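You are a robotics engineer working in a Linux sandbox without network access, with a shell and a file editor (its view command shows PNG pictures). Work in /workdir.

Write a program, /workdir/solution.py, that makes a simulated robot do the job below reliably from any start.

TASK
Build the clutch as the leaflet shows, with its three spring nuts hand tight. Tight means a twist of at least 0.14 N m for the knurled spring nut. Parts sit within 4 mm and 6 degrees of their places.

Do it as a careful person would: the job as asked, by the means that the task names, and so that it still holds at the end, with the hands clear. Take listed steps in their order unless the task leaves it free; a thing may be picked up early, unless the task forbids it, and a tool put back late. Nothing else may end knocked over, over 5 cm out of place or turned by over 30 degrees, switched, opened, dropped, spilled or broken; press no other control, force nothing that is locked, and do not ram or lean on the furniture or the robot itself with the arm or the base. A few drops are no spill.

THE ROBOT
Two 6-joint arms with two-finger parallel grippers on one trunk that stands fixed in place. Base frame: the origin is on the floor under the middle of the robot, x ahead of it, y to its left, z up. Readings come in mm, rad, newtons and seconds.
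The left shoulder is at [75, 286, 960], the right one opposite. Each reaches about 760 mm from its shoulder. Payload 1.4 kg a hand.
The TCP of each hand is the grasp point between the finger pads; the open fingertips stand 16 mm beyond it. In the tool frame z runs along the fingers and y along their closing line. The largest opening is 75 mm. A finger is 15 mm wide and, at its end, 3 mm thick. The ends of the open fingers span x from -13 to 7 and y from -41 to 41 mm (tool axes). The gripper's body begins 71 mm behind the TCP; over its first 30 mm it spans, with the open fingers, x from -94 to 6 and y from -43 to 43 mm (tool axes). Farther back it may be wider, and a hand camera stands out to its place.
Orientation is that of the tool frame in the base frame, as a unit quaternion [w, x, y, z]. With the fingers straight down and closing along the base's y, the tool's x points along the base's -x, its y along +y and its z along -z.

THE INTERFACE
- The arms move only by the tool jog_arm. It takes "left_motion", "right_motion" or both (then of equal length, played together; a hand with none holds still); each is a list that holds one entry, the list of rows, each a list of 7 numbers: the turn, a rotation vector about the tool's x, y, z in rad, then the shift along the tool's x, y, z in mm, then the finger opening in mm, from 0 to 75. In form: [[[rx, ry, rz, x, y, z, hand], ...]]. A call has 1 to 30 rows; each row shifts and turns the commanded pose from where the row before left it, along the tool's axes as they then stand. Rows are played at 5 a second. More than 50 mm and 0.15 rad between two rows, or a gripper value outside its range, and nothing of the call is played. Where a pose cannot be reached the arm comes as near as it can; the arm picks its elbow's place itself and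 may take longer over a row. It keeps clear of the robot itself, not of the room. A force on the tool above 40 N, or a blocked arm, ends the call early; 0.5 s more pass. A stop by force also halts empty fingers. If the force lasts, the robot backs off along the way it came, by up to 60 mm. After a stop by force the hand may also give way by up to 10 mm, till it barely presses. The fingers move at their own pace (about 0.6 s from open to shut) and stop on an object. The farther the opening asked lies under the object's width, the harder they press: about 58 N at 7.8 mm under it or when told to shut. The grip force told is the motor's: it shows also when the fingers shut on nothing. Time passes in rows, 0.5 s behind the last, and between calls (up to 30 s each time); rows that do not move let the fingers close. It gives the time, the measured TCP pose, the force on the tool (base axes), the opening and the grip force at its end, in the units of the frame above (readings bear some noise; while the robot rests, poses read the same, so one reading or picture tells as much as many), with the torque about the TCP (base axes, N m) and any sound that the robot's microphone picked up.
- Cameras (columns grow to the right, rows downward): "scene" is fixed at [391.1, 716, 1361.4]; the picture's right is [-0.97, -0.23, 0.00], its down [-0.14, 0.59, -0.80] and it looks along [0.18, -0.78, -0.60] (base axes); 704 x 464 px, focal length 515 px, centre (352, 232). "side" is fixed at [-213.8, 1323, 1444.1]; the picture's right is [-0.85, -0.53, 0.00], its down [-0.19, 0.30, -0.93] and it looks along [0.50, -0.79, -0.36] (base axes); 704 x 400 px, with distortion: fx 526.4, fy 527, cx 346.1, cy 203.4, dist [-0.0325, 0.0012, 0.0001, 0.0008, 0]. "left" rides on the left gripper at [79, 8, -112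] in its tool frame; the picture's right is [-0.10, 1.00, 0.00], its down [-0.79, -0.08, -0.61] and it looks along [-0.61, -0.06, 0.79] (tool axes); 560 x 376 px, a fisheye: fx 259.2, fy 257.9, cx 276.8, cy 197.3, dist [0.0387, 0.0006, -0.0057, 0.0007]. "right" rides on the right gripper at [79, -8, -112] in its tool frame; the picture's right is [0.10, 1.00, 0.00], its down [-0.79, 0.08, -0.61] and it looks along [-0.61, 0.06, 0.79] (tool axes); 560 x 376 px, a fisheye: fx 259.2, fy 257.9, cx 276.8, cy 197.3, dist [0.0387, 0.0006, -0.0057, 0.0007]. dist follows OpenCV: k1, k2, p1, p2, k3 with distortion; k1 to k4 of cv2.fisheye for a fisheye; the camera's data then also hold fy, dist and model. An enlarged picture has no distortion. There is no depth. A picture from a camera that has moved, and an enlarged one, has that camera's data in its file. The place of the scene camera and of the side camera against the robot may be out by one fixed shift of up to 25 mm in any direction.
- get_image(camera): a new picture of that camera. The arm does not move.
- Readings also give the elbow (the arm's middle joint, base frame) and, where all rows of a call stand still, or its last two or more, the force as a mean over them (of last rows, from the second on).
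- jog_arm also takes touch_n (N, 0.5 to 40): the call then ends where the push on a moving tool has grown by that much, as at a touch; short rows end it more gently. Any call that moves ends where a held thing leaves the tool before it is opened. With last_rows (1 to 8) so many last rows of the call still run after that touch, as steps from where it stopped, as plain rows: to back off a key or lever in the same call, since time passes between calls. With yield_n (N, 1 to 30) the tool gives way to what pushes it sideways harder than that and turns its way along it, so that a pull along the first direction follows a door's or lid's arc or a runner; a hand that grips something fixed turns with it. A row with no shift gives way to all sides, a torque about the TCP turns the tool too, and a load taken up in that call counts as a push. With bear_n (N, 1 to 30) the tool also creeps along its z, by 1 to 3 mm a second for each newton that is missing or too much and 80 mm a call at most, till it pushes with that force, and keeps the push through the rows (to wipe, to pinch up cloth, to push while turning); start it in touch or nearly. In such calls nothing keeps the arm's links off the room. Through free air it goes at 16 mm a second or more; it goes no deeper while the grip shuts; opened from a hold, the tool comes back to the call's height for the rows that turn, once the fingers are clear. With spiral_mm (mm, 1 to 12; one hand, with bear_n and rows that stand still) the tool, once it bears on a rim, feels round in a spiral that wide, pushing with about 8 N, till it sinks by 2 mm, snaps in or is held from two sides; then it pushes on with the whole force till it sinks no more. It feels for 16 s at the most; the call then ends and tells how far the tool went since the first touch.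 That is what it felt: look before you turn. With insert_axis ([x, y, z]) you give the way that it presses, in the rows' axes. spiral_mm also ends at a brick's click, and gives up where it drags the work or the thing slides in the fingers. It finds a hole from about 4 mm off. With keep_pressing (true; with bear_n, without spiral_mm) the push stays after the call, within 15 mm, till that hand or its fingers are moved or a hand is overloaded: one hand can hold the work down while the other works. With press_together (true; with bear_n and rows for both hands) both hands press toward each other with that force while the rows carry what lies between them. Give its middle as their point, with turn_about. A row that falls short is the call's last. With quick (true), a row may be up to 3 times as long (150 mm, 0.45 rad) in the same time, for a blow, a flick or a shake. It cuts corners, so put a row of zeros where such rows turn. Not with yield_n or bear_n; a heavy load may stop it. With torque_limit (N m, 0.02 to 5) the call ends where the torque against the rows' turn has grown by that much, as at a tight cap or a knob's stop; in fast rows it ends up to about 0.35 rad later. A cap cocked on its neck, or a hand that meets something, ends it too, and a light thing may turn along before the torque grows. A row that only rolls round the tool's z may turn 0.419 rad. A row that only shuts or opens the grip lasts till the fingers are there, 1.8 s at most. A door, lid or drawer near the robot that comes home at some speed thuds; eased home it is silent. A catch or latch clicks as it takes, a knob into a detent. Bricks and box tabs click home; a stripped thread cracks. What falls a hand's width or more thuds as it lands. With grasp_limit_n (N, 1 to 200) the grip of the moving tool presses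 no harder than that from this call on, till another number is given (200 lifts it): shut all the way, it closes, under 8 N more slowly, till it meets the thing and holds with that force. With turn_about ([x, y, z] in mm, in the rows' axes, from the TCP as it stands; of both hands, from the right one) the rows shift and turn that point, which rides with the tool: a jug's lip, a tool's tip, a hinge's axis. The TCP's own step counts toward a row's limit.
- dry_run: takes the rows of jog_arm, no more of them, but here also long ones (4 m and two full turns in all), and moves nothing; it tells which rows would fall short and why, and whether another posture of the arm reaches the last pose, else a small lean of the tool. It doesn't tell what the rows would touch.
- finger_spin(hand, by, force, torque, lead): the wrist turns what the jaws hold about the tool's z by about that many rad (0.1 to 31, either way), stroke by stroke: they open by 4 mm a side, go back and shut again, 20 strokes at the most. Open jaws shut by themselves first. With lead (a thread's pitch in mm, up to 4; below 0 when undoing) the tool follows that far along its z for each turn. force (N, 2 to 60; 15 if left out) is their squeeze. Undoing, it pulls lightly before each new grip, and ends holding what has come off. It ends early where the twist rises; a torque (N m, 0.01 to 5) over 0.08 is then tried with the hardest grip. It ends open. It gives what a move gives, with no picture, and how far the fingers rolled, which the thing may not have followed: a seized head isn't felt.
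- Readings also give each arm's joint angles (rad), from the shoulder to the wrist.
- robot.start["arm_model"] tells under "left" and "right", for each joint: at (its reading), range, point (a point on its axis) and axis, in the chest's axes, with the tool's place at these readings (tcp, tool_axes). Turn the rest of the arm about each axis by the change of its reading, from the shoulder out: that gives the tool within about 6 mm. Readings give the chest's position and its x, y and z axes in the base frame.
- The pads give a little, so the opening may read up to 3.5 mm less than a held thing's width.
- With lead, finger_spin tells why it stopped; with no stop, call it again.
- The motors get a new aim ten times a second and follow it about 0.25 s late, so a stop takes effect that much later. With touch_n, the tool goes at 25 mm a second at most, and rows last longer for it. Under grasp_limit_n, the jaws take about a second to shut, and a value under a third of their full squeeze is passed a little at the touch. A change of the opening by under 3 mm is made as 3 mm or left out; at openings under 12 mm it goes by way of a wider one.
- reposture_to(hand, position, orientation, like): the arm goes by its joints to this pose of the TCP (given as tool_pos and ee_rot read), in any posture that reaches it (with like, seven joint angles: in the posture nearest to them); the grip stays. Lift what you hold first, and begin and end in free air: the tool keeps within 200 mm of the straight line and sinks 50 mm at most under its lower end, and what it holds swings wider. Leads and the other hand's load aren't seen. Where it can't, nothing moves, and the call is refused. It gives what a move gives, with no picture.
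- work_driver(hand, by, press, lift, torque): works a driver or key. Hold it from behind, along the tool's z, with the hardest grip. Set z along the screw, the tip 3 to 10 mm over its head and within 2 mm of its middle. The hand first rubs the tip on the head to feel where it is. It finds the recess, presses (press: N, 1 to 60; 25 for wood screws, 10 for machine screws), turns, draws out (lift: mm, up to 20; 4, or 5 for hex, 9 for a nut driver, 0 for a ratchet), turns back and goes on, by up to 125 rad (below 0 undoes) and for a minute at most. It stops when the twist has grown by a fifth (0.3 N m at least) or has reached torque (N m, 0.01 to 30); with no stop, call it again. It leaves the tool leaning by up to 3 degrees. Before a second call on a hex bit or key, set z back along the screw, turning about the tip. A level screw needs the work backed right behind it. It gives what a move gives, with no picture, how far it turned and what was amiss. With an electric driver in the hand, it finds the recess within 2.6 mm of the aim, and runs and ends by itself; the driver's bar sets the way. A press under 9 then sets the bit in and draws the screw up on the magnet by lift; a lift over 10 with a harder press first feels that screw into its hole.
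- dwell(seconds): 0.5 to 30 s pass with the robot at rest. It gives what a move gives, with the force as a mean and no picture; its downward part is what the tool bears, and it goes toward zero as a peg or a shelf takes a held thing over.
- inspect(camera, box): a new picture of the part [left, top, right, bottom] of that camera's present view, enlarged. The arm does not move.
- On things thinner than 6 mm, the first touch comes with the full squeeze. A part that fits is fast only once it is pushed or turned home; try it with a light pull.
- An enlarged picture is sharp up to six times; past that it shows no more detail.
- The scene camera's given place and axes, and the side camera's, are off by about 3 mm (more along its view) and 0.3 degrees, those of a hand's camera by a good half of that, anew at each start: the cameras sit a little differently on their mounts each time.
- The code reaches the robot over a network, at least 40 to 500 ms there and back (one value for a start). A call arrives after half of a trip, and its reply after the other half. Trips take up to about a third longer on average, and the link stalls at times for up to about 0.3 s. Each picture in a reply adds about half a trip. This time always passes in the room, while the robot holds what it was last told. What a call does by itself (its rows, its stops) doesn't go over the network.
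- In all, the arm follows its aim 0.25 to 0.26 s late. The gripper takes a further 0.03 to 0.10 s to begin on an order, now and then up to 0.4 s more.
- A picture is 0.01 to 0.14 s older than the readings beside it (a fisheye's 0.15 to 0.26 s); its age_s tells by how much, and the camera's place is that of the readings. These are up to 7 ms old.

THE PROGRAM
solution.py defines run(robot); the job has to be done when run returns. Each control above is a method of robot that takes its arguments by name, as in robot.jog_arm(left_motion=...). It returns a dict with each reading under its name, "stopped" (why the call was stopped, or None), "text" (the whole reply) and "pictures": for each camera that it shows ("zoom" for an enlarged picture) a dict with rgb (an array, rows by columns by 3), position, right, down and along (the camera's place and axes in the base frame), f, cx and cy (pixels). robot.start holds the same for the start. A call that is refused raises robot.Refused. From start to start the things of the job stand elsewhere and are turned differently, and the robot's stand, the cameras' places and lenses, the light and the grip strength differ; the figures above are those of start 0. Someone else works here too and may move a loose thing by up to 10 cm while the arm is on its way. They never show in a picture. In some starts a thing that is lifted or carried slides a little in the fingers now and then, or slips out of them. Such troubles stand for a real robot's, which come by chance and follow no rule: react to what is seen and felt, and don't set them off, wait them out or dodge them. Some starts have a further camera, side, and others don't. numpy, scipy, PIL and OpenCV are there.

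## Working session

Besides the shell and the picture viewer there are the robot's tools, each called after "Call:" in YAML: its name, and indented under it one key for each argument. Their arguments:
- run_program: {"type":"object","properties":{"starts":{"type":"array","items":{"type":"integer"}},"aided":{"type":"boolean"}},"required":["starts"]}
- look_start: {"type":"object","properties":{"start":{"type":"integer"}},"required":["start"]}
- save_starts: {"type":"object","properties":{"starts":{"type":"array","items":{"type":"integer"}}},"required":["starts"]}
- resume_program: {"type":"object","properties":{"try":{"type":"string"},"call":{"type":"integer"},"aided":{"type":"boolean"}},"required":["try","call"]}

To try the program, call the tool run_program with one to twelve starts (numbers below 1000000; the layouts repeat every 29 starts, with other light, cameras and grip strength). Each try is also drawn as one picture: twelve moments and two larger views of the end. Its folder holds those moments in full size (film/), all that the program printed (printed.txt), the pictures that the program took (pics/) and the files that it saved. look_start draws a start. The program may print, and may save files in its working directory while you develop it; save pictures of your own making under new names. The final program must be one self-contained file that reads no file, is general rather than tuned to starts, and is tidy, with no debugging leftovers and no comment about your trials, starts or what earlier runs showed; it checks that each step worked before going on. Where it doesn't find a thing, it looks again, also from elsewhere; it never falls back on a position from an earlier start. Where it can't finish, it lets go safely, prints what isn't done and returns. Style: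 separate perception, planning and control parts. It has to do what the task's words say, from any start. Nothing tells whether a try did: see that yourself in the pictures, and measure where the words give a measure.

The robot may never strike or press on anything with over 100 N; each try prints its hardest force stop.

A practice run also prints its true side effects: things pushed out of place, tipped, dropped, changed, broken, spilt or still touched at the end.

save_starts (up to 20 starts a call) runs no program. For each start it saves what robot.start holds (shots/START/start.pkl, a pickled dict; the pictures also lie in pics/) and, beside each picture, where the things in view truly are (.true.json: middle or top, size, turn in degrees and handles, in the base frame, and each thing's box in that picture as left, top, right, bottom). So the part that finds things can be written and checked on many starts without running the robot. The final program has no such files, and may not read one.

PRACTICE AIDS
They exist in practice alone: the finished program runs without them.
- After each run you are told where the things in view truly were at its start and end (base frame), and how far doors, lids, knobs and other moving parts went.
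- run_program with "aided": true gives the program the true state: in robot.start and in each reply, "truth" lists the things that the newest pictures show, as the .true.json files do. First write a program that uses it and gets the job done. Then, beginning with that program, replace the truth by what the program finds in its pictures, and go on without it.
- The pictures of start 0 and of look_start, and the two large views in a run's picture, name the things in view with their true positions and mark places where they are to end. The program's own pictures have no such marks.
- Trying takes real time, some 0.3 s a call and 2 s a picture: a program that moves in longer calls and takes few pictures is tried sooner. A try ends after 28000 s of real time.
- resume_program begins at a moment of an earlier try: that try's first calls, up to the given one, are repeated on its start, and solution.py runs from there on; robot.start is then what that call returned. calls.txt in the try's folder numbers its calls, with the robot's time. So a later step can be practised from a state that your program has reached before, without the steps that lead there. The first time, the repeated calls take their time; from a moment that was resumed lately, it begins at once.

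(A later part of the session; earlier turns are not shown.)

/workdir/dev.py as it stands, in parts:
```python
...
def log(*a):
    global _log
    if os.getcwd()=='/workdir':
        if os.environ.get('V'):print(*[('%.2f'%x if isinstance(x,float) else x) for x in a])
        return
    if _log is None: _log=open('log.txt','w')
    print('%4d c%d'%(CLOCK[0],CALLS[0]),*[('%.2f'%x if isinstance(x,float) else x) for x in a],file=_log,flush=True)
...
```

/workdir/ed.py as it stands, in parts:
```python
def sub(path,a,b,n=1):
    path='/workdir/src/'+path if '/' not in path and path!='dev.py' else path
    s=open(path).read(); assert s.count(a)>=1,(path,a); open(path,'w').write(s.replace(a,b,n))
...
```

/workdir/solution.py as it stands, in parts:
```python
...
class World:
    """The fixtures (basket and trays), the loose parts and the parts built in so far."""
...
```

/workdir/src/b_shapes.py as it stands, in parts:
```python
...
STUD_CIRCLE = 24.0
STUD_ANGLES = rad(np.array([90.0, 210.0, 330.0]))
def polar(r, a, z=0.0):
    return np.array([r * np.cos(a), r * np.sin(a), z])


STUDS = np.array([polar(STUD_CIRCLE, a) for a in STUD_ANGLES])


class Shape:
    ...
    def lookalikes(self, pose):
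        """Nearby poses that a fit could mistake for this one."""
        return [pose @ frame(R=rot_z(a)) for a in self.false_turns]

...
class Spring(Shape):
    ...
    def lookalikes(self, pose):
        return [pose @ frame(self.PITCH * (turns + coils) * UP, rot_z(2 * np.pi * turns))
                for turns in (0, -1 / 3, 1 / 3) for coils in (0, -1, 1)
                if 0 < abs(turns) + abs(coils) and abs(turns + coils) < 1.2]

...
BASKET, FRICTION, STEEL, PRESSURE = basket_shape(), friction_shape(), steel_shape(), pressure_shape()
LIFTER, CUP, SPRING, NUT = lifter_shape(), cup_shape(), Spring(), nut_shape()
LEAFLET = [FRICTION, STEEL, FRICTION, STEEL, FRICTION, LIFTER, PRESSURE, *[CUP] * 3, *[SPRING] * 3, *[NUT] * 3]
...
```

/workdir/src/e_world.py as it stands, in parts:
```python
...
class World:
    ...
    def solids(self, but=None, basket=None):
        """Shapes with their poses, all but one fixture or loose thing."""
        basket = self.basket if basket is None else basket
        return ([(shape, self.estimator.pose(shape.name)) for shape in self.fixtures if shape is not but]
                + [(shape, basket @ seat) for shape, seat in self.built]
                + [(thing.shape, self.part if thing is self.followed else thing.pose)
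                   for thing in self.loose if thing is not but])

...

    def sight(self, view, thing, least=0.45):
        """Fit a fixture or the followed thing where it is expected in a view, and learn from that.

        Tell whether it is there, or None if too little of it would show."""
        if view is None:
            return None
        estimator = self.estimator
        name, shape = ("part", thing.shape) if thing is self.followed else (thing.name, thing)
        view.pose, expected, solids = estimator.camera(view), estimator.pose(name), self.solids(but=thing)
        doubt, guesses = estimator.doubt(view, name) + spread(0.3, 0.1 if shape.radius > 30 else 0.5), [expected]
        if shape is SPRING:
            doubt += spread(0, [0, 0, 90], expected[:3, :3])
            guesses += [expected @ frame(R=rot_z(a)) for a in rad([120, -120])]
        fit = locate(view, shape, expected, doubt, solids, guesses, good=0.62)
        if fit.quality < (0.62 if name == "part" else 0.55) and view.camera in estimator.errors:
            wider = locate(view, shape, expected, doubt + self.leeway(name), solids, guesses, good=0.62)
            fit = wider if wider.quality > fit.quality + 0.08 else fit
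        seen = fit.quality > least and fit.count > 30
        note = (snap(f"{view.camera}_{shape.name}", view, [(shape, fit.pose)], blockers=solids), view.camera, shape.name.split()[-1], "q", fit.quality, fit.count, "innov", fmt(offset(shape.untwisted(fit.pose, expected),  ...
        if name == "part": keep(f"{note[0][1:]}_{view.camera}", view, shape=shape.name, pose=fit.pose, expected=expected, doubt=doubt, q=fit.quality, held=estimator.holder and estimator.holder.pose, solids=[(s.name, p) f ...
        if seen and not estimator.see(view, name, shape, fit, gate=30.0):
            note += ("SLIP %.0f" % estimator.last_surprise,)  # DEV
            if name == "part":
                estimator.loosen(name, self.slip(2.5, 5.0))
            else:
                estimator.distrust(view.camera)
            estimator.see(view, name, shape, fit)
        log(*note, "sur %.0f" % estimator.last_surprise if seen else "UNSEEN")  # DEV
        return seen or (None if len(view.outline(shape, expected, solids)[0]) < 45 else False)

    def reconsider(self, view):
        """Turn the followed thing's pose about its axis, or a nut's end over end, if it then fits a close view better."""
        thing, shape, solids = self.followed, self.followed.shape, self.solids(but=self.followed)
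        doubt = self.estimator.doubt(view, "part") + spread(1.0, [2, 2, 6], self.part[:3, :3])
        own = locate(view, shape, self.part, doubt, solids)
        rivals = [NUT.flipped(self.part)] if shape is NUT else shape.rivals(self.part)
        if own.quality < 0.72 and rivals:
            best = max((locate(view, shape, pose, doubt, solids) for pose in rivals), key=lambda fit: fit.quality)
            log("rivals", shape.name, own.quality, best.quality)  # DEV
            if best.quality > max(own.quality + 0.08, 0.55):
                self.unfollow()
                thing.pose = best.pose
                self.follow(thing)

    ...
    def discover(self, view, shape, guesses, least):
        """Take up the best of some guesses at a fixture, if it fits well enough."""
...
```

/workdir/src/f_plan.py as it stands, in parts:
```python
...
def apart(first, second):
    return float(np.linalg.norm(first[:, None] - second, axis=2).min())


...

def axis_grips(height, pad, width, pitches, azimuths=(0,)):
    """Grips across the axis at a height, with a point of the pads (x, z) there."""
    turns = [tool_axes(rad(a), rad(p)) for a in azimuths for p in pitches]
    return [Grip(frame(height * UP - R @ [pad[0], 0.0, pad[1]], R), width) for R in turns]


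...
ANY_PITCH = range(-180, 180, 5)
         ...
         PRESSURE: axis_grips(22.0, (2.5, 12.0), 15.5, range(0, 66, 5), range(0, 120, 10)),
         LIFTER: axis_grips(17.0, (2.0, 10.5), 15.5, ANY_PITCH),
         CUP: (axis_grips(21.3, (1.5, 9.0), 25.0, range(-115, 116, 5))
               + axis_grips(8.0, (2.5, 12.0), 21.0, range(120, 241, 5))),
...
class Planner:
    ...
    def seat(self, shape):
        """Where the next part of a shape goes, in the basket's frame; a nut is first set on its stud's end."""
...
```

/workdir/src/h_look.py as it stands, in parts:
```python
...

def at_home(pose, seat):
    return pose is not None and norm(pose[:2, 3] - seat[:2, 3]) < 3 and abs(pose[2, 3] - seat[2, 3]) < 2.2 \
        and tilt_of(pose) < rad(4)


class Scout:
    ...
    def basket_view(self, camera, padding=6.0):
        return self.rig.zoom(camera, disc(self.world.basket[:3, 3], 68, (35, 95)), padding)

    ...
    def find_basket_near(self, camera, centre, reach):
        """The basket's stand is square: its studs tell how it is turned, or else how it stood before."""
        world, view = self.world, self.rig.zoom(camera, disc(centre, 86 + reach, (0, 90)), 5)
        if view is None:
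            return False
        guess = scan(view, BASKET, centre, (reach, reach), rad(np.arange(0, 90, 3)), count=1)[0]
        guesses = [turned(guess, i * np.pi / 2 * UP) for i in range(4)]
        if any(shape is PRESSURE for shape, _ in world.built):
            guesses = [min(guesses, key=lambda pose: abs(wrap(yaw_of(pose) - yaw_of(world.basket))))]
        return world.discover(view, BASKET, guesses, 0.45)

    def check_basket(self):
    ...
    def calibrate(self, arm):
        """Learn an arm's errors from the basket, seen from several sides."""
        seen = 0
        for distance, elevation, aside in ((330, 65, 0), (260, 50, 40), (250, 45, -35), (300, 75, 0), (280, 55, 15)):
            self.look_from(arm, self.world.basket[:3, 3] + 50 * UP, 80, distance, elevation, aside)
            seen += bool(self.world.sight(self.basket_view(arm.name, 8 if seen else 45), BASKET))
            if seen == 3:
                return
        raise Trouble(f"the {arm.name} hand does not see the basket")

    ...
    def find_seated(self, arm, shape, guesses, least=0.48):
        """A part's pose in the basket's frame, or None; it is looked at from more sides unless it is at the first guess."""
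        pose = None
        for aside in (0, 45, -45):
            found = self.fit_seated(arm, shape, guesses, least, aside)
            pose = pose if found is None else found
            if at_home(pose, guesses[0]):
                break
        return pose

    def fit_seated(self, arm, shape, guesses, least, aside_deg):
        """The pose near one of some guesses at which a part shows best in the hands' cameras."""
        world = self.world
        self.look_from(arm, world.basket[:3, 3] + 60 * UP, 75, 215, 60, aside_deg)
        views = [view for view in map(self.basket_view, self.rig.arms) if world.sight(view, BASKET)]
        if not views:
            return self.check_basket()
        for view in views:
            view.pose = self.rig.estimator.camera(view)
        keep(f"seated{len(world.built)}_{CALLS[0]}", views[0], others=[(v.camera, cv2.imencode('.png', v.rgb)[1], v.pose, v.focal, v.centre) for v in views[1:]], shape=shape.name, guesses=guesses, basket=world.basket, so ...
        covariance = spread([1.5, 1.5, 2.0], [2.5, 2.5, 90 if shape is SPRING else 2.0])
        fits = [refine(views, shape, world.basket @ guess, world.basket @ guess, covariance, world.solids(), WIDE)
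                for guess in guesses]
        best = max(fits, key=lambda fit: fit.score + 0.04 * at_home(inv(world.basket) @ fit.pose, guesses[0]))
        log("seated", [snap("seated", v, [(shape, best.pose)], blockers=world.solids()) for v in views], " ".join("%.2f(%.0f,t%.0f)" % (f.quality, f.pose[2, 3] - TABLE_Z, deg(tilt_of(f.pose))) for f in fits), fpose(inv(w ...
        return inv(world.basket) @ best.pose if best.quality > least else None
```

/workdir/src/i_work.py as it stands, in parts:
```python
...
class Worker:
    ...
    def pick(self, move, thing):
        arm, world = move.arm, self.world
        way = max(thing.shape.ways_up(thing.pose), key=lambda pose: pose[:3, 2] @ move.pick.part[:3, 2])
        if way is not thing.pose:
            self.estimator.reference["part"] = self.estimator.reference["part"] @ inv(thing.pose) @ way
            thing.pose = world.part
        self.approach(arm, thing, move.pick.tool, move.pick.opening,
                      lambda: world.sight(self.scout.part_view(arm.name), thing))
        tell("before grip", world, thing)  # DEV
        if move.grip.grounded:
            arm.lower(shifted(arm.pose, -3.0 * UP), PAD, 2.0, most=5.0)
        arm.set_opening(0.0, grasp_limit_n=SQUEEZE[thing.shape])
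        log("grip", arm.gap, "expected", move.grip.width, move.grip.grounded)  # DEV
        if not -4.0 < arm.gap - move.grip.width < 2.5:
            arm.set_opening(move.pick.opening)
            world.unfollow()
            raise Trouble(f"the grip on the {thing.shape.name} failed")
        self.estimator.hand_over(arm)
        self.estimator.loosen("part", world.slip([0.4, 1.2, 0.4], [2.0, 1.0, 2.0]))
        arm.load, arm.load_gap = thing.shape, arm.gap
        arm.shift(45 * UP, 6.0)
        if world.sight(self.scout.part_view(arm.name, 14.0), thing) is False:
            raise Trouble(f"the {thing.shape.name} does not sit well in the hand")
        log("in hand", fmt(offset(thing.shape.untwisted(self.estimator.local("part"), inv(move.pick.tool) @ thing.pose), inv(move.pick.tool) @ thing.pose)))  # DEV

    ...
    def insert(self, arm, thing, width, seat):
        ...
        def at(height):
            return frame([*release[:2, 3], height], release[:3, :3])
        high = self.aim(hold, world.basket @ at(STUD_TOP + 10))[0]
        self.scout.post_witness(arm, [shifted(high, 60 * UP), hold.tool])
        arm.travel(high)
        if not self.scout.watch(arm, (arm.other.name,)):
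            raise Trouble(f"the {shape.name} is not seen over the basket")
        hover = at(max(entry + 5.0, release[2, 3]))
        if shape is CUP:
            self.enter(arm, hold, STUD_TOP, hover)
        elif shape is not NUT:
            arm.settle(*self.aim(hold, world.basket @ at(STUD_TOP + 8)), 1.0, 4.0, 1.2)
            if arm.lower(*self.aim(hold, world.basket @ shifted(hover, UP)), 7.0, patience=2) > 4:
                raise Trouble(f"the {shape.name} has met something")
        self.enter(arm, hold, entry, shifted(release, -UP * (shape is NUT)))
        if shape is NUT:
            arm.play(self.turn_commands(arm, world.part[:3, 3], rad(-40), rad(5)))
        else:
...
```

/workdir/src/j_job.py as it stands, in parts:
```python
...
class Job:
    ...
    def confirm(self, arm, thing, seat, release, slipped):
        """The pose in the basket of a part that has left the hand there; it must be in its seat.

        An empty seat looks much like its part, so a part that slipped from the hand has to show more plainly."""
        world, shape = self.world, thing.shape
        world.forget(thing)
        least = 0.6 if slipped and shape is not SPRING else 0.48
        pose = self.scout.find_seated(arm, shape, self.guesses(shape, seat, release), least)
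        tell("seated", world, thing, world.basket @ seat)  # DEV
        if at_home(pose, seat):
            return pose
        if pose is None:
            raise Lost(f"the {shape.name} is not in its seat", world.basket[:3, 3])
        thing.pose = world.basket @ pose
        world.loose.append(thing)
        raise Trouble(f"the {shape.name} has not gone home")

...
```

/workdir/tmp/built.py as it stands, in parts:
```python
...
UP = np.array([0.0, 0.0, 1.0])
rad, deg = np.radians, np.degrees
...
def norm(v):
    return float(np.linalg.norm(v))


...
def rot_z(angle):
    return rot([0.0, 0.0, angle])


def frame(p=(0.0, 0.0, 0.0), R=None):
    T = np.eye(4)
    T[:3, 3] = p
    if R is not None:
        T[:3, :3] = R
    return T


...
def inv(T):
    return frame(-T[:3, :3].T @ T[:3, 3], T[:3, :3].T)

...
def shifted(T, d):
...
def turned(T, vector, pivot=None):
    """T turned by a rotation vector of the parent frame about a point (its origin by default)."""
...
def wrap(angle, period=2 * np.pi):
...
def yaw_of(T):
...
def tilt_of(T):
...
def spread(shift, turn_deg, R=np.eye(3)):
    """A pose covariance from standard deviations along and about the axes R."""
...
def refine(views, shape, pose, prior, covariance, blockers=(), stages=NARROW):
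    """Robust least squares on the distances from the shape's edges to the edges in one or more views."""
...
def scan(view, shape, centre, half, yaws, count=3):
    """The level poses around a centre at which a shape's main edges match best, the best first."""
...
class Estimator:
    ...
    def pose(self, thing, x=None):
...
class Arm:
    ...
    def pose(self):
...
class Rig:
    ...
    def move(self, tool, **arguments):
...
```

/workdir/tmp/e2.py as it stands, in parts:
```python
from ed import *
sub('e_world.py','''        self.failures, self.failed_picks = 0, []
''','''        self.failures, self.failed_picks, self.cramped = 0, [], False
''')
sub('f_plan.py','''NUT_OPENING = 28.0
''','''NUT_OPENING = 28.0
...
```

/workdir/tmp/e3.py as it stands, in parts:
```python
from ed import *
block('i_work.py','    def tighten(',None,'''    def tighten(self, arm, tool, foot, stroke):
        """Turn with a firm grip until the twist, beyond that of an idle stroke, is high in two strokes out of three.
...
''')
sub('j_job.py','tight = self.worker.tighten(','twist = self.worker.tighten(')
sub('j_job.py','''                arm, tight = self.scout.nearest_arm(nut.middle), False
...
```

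```bash
cd /workdir && cat > tmp/e1.py <<'E'
from ed import *
sub('f_plan.py','''def axis_grips(height, pad, width, pitches, azimuths=(0,)):''','''def axis_grips(height, pad, width, pitches, azimuths=(0,), cost=0.0):''')
sub('f_plan.py','''[pad[0], 0.0, pad[1]], R), width) for R in turns]''','''[pad[0], 0.0, pad[1]], R), width, cost) for R in turns]''')
sub('f_plan.py','''         LIFTER: axis_grips(17.0, (2.0, 10.5), 15.5, ANY_PITCH),
''','''         LIFTER: (axis_grips(17.0, (2.0, 10.5), 15.5, ANY_PITCH)
                  + axis_grips(17.5, (2.0, 12.5), 15.5, range(-10, 11, 5), cost=0.3)
                  + axis_grips(17.5, (4.5, 13.0), 15.5, range(15, 71, 5), cost=0.45)),
''')
sub('i_work.py','''arm.gap - move.grip.width < 2.5:''','''arm.gap - move.grip.width < 1.2:''')
sub('e_world.py','''    def sight(self, view, thing, least=0.45):
        """Fit a fixture or the followed thing where it is expected in a view, and learn from that.
''','''    def sight(self, view, thing, hiding=()):
        """Fit a fixture or the followed thing where it is expected in a view, and learn from that.
''')
sub('e_world.py','''estimator.pose(name), self.solids(but=thing)
        doubt, guesses''','''estimator.pose(name), [*self.solids(but=thing), *hiding]
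        doubt, guesses''')
sub('e_world.py','''seen = fit.quality > least and fit.count > 30''','''seen = fit.quality > 0.45 and fit.count > 30''')
sub('e_world.py','''    def reconsider(self, view):''','''    def reorient(self, view):
        """Turn the basket's pose by the eighths that fit a view best: only its stand and its studs tell them apart."""
        fits = [refine([view], BASKET, pose, pose, spread(1.0, 0.5)) for pose in self.basket @ EIGHTHS]
        best = np.argmax([fit.quality + 0.02 * (fit is fits[0]) for fit in fits])
        log("reorient", best, np.round([fit.quality for fit in fits], 2))  # DEV
        self.estimator.reference[BASKET.name] = self.estimator.reference[BASKET.name] @ EIGHTHS[best]

    def reconsider(self, view):''')
sub('b_shapes.py','''STUDS = np.array([polar(STUD_CIRCLE, a) for a in STUD_ANGLES])
''','''STUDS = np.array([polar(STUD_CIRCLE, a) for a in STUD_ANGLES])
EIGHTHS = np.array([frame(R=rot_z(i * np.pi / 4)) for i in range(8)])
''')
sub('h_look.py','''        """The basket's stand is square: its studs tell how it is turned, or else how it stood before."""''',
'''        """The basket's stand and studs tell how it is turned; once the studs are covered, so does how it stood before."""''')
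sub('h_look.py','''        guess = scan(view, BASKET, centre, (reach, reach), rad(np.arange(0, 90, 3)), count=1)[0]
        guesses = [turned(guess, i * np.pi / 2 * UP) for i in range(4)]
        if any(shape is PRESSURE for shape, _ in world.built):
            guesses = [min(guesses, key=lambda pose: abs(wrap(yaw_of(pose) - yaw_of(world.basket))))]
        return world.discover(view, BASKET, guesses, 0.45)
''','''        guess = scan(view, BASKET, centre, (reach, reach), rad(np.arange(0, 90, 3)), count=1)[0]
        guesses = sorted(guess @ EIGHTHS, key=lambda pose: abs(wrap(yaw_of(pose) - yaw_of(world.basket))))
        covered = len(world.built) >= LEAFLET.index(PRESSURE)
        return world.discover(view, BASKET, guesses[:2] if covered else guesses, 0.45)
''')
sub('h_look.py','''            seen += bool(self.world.sight(self.basket_view(arm.name, 8 if seen else 45), BASKET))
            if seen == 3:
''','''            view = self.basket_view(arm.name, 8 if seen else 45)
            if self.world.sight(view, BASKET):
                self.world.reorient(view)
                seen += 1
            if seen == 3:
''')
sub('h_look.py','''        views = [view for view in map(self.basket_view, self.rig.arms) if world.sight(view, BASKET)]
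''','''        views = [view for view in map(self.basket_view, self.rig.arms)
                 if world.sight(view, BASKET, hiding=[(shape, world.basket @ guesses[0])])]
''')
sub('h_look.py','''def at_home(pose, seat):
    return pose is not None and norm(pose[:2, 3] - seat[:2, 3]) < 3 and abs(pose[2, 3] - seat[2, 3]) < 2.2 \\
        and tilt_of(pose) < rad(4)
''','''def at_home(shape, pose, seat):
    if pose is None:
        return False
    twist = wrap(yaw_of(pose) - yaw_of(seat), shape.period) if shape is PRESSURE else 0.0
    return norm((pose - seat)[:2, 3]) < 3 and abs((pose - seat)[2, 3]) < 2.2 and max(tilt_of(pose), abs(twist)) < rad(4)
''')
sub('h_look.py','if at_home(pose, guesses[0]):','if at_home(shape, pose, guesses[0]):')
sub('h_look.py','0.04 * at_home(inv(world.basket) @ fit.pose, guesses[0]))','0.04 * at_home(shape, inv(world.basket) @ fit.pose, guesses[0]))')
sub('j_job.py','if at_home(pose, seat):','if at_home(shape, pose, seat):')
sub('j_job.py','''        if shape is CUP:
            poses += [turned(shifted(home, (rise - 2.0)''','''        if shape is PRESSURE:
            poses += shape.lookalikes(home)
        if shape is CUP:
            poses += [turned(shifted(home, (rise - 2.0)''')
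E
PYTHONPATH=. python3 tmp/e1.py && python3 chk.py | grep -v ' top '; grep -n "at_home" src/*.py; timeout 550 python3 tmp/lift.py > tmp/lift_after.txt 2>&1; diff <(cut -d'l' -f1-2 tmp/lift_before.txt|cut -c1-70) <(cut -d'l' -f1-2 tmp/lift_after.txt|cut -c1-70); grep '^25' tmp/lift_after.txt
```

```text
src/h_look.py:16:def at_home(shape, pose, seat):
src/h_look.py:281:            if at_home(shape, pose, guesses[0]):
src/h_look.py:299:        best = max(fits, key=lambda fit: fit.score + 0.04 * at_home(shape, inv(world.basket) @ fit.pose, guesses[0]))
src/j_job.py:67:        if at_home(shape, pose, seat):
26c26
< 25 [648. -47.] [ 520. -420.] r c0.8 p0/0 a-105/-4 o13 z0 True l seat (
---
> 25 [648. -47.] [ 520. -420.] r c1.1 p50/50 a5/-8 o13 z45 False 
25 [648. -47.] [ 520. -420.] r c1.1 p50/50 a5/-8 o13 z45 False l seat (65, 75) pick [] | r seat (45, 75) pick (-5, 5)
```

```bash
cd /workdir && grep -h "^.*seated \[" runs/032_*/log.txt | head -0; python3 - <<'E'
import glob,re
for f in sorted(glob.glob('/workdir/runs/03[024]_*/log.txt')):
    L=open(f).read().split('\n'); on=False
    for l in L:
        if 'MOVE' in l: on='pressure' in l
        if on and ' seated [' in l: print(f[14:27],re.sub(r"\[.*?\]","",l,1)[:170])
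E
```

```text
030_start232/  663 c394 seated  0.76(56,t0) 0.66(56,t0) 0.76(56,t0) 0.76(56,t0) 0.76(56,t0) 0.76(56,t0) 0.76(56,t0) 0.76(56,t0) [-0.4  0.6 55.7] tilt 0.3 yaw 120.1
030_start233/  546 c404 seated  0.75(56,t0) 0.75(56,t0) 0.75(56,t0) 0.75(56,t0) 0.75(56,t0) 0.75(56,t0) 0.75(56,t0) 0.75(56,t0) [ 0.6 -0.9 55.7] tilt 0.3 yaw -0.1
030_start236/  644 c514 seated  0.79(56,t0) 0.31(61,t6) 0.79(56,t0) 0.79(56,t0) 0.79(56,t0) 0.79(56,t0) 0.79(56,t0) 0.79(56,t0) [ 0.4 -0.2 56.3] tilt 0.2 yaw 119.6
030_start241/  582 c402 seated  0.76(56,t0) 0.76(56,t0) 0.76(56,t0) 0.76(56,t0) 0.76(56,t0) 0.76(56,t0) 0.76(56,t0) 0.76(56,t0) [ 0.5 -0.1 55.7] tilt 0.2 yaw 120.1
032_start293/  553 c375 seated  0.73(56,t0) 0.38(60,t4) 0.73(56,t0) 0.73(56,t0) 0.73(56,t0) 0.73(56,t0) 0.73(56,t0) 0.73(56,t0) [ 0.1 -1.2 56.1] tilt 0.4 yaw 120.1
032_start297/  563 c438 seated  0.75(56,t0) 0.48(56,t1) 0.75(56,t0) 0.75(56,t0) 0.74(56,t0) 0.75(56,t0) 0.74(56,t0) 0.75(56,t0) [-0.7  0.1 55.6] tilt 0.2 yaw -120.4
032_start298/  537 c395 seated  0.75(56,t0) 0.75(56,t0) 0.76(56,t0) 0.75(56,t0) 0.75(56,t0) 0.75(56,t0) 0.75(56,t0) 0.75(56,t0) [ 0.6 -0.2 56. ] tilt 0.2 yaw -120.2
032_start302/  604 c480 seated  0.77(56,t0) 0.41(59,t5) 0.77(56,t0) 0.76(56,t0) 0.77(56,t0) 0.77(56,t0) 0.77(56,t0) 0.77(56,t0) [-0.7  0.  55.8] tilt 0.3 yaw 0.6
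032_start305/  494 c358 seated  0.73(56,t0) 0.72(57,t0) 0.73(56,t0) 0.73(56,t0) 0.73(56,t0) 0.73(56,t0) 0.72(57,t0) 0.73(57,t0) [ 0.5 -0.7 56.3] tilt 0.1 yaw 119.9
032_start306/  507 c381 seated  0.74(56,t0) 0.54(56,t1) 0.74(56,t0) 0.74(56,t0) 0.74(56,t0) 0.74(56,t0) 0.75(56,t0) 0.75(56,t0) [ 0.4  0.7 55.7] tilt 0.3 yaw 120.1
032_start308/  473 c374 seated  0.73(56,t0) 0.35(61,t6) 0.73(56,t0) 0.73(56,t0) 0.71(56,t0) 0.73(56,t0) 0.73(56,t0) 0.73(56,t0) [ 0.6 -1.4 55.6] tilt 0.3 yaw 120.2
032_start311/  857 c609 seated  0.76(56,t0) 0.39(58,t3) 0.76(56,t0) 0.76(56,t0) 0.75(56,t0) 0.76(56,t0) 0.76(56,t0) 0.76(56,t0) [-0.1  0.9 55.7] tilt 0.1 yaw -120.0
032_start312/  560 c343 seated  0.75(56,t0) 0.33(60,t4) 0.75(56,t0) 0.75(56,t0) 0.75(56,t0) 0.75(56,t0) 0.75(56,t0) 0.75(56,t0) [ 0.4  0.2 55.7] tilt 0.3 yaw 120.0
032_start314/  461 c358 seated  0.75(56,t0) 0.33(60,t5) 0.74(56,t0) 0.75(56,t0) 0.75(56,t0) 0.75(56,t0) 0.75(56,t0) 0.75(56,t0) [-1.2  1.6 56.1] tilt 0.2 yaw 120.0
032_start316/  478 c357 seated  0.74(56,t0) 0.74(57,t0) 0.74(56,t0) 0.74(56,t0) 0.74(56,t0) 0.74(56,t0) 0.74(56,t0) 0.74(56,t0) [-0.7  0.5 56.3] tilt 0.2 yaw -120.1
032_start317/  538 c377 seated  0.77(56,t0) 0.77(56,t0) 0.77(56,t0) 0.77(56,t0) 0.77(56,t0) 0.77(56,t0) 0.77(56,t0) 0.77(56,t0) [ 0.1 -0.2 56. ] tilt 0.2 yaw -119.9
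034_start1478  619 c410 seated  0.70(56,t0) 0.65(56,t0) 0.70(56,t0) 0.70(56,t0) 0.70(56,t0) 0.70(56,t0) 0.70(56,t0) 0.70(56,t0) [-0.2 -0.6 55.7] tilt 0.2 yaw 120.5<stdin>:6: DeprecationWarning: 'count' is passed as positional argument
```

```bash
cd /workdir
python3 build.py | tail -5; mkdir -p bak/v7 && cp src/* bak/v7/ 2>/dev/null; cat tmp/main_solution.py; ls tmp/resume.txt 2>/dev/null; cp tmp/main_solution.py solution.py; cat T
```

```text
LEFTOVER 216                 k[k] = keep(points[k], margin)
LEFTOVER 311     def keep(points, margin):
UNUSED arg hides eye
UNUSED arg hides eye
3005 lines; longest 125 ; over 125: 0
import sys; sys.path.insert(0,'/workdir'); sys.path.insert(0,'/workdir/src')
import j_job,dev,time,traceback,os
from j_job import *
class Stop(Exception):pass
def harness(n):
    """practice only: lets each ring fall once somewhere between its tray and the basket"""
    rng=np.random.default_rng(n);insert=Worker.insert;done=set();last=[0];ask=Rig.ask
    def wrapped(self,arm,thing,width,seat):
        k=len(self.world.built)
        if k not in done:
            done.add(k);B=self.world.basket[:3,3];away=(self.world.part[:3,3]-B)*[1,1,0]
            r=rng.uniform(35,125) if rng.random()<.65 else rng.uniform(125,norm(away))
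            goal=shifted(arm.pose,(B+r*rot_z(rng.normal(0,.2))@unit(away)-self.world.part[:3,3])*[1,1,0])
            goal=shifted(goal,(CLEAR_Z-lowest(goal,arm.outline))*UP)
            if arm.postures(goal)[1]>.05:
                arm.travel(goal);dev.log('TROUBLE (harness drop) r=%.0f'%r);last[0]=dev.CLOCK[0]
                try:arm.play([arm.command]*7,[arm.gap+12]*3+[0.]*4)
                finally:
                    dev.CALLS[0]+=1;t=min((t for t in dev.ROBOT[0].get_image(camera='scene')['truth'] if t['name']==thing.shape.name),key=lambda t:norm((t['centre']-self.world.part[:3,3])[:2])+50*(norm((t['centre']-B)[:2])<4))
                    dev.log('FELL',np.round(t['centre']-B),'tilt',t['tilt'],t['centre'])
        return insert(self,arm,thing,width,seat)
    def ask2(s,*a,**k):
        if dev.CLOCK[0]>last[0]+450:raise Stop('GAVE UP harness timeout')
        return ask(s,*a,**k)
    Worker.insert=wrapped;Rig.ask=ask2;fit=Job.fit_next
    def fit2(s):
        if len(s.world.built)>=5:raise Stop('rings done')
        fit(s)
    Job.fit_next=fit2
def run(robot):
    dev.ROBOT[0]=robot;dev.TRUTH[0]=robot.start.get('truth');n=int(os.getcwd().split('start')[-1])
    if 900<=n<1000:harness(n)
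    try:
        if 'arm_model' in robot.start: j_job.run(robot)
        else:
            job=dev.restore(open('/workdir/tmp/resume.txt').read().strip())
            dev.log('RESUMED',dev.CLOCK[0],robot.start['clock'])
            job.assemble()
    except Stop as e: dev.log(e)
    except Exception: dev.log('CRASH',traceback.format_exc())
    dev.log('END cpu',time.process_time(),'rss',__import__('resource').getrusage(0).ru_maxrss>>10)
#!/usr/bin/env python3
"""trouble summary of runs: T 026 [start...]"""
import sys,glob,re,itertools
for d in sorted(glob.glob(f'/workdir/runs/{sys.argv[1]}_*')):
    if sys.argv[2:] and d.split('start')[-1] not in sys.argv[2:]:continue
    L=open(d+'/log.txt').read().split('\n');cp='-';ev=[]
    for l in L:
        w=l.split()
        if 'CHECKPOINT' in l:cp=w[-1]
        m=re.search(r'(TROUBLE|GAVE UP|CRASH|BLOCKED|TIGHT False|resume refused)(.*)|(SURVEYED missing \[.+\])|(^\w+Error.*)',l)
        if m:
            t=(m.group(3) or m.group(4) or (m.group(1) if m.group(1) in('BLOCKED','CRASH','TIGHT False') else m.group(2).strip()))
            for a in('the ','knurled spring ','clutch ','spring c',' plate'):t=t.replace(a,'c' if a=='spring c' else '')
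            ev.append((cp,t[:60],w[0]))
        if 'MOVE' in l and 'rest False' not in l:ev.append((cp,'setdown',w[0]))
    out=[f"[{k[0]}]{g[0][2]}s {k[1]}"+(f' x{len(g)}' if len(g)>1 else '') for k,g in((k,list(g)) for k,g in itertools.groupby(ev,lambda e:e[:2]))]
    print(d.split('/')[-1],'cp',cp,' '.join(L[-2].split()[:1]+L[-2].split()[3:]),'|','; '.join(out[:14]))
```

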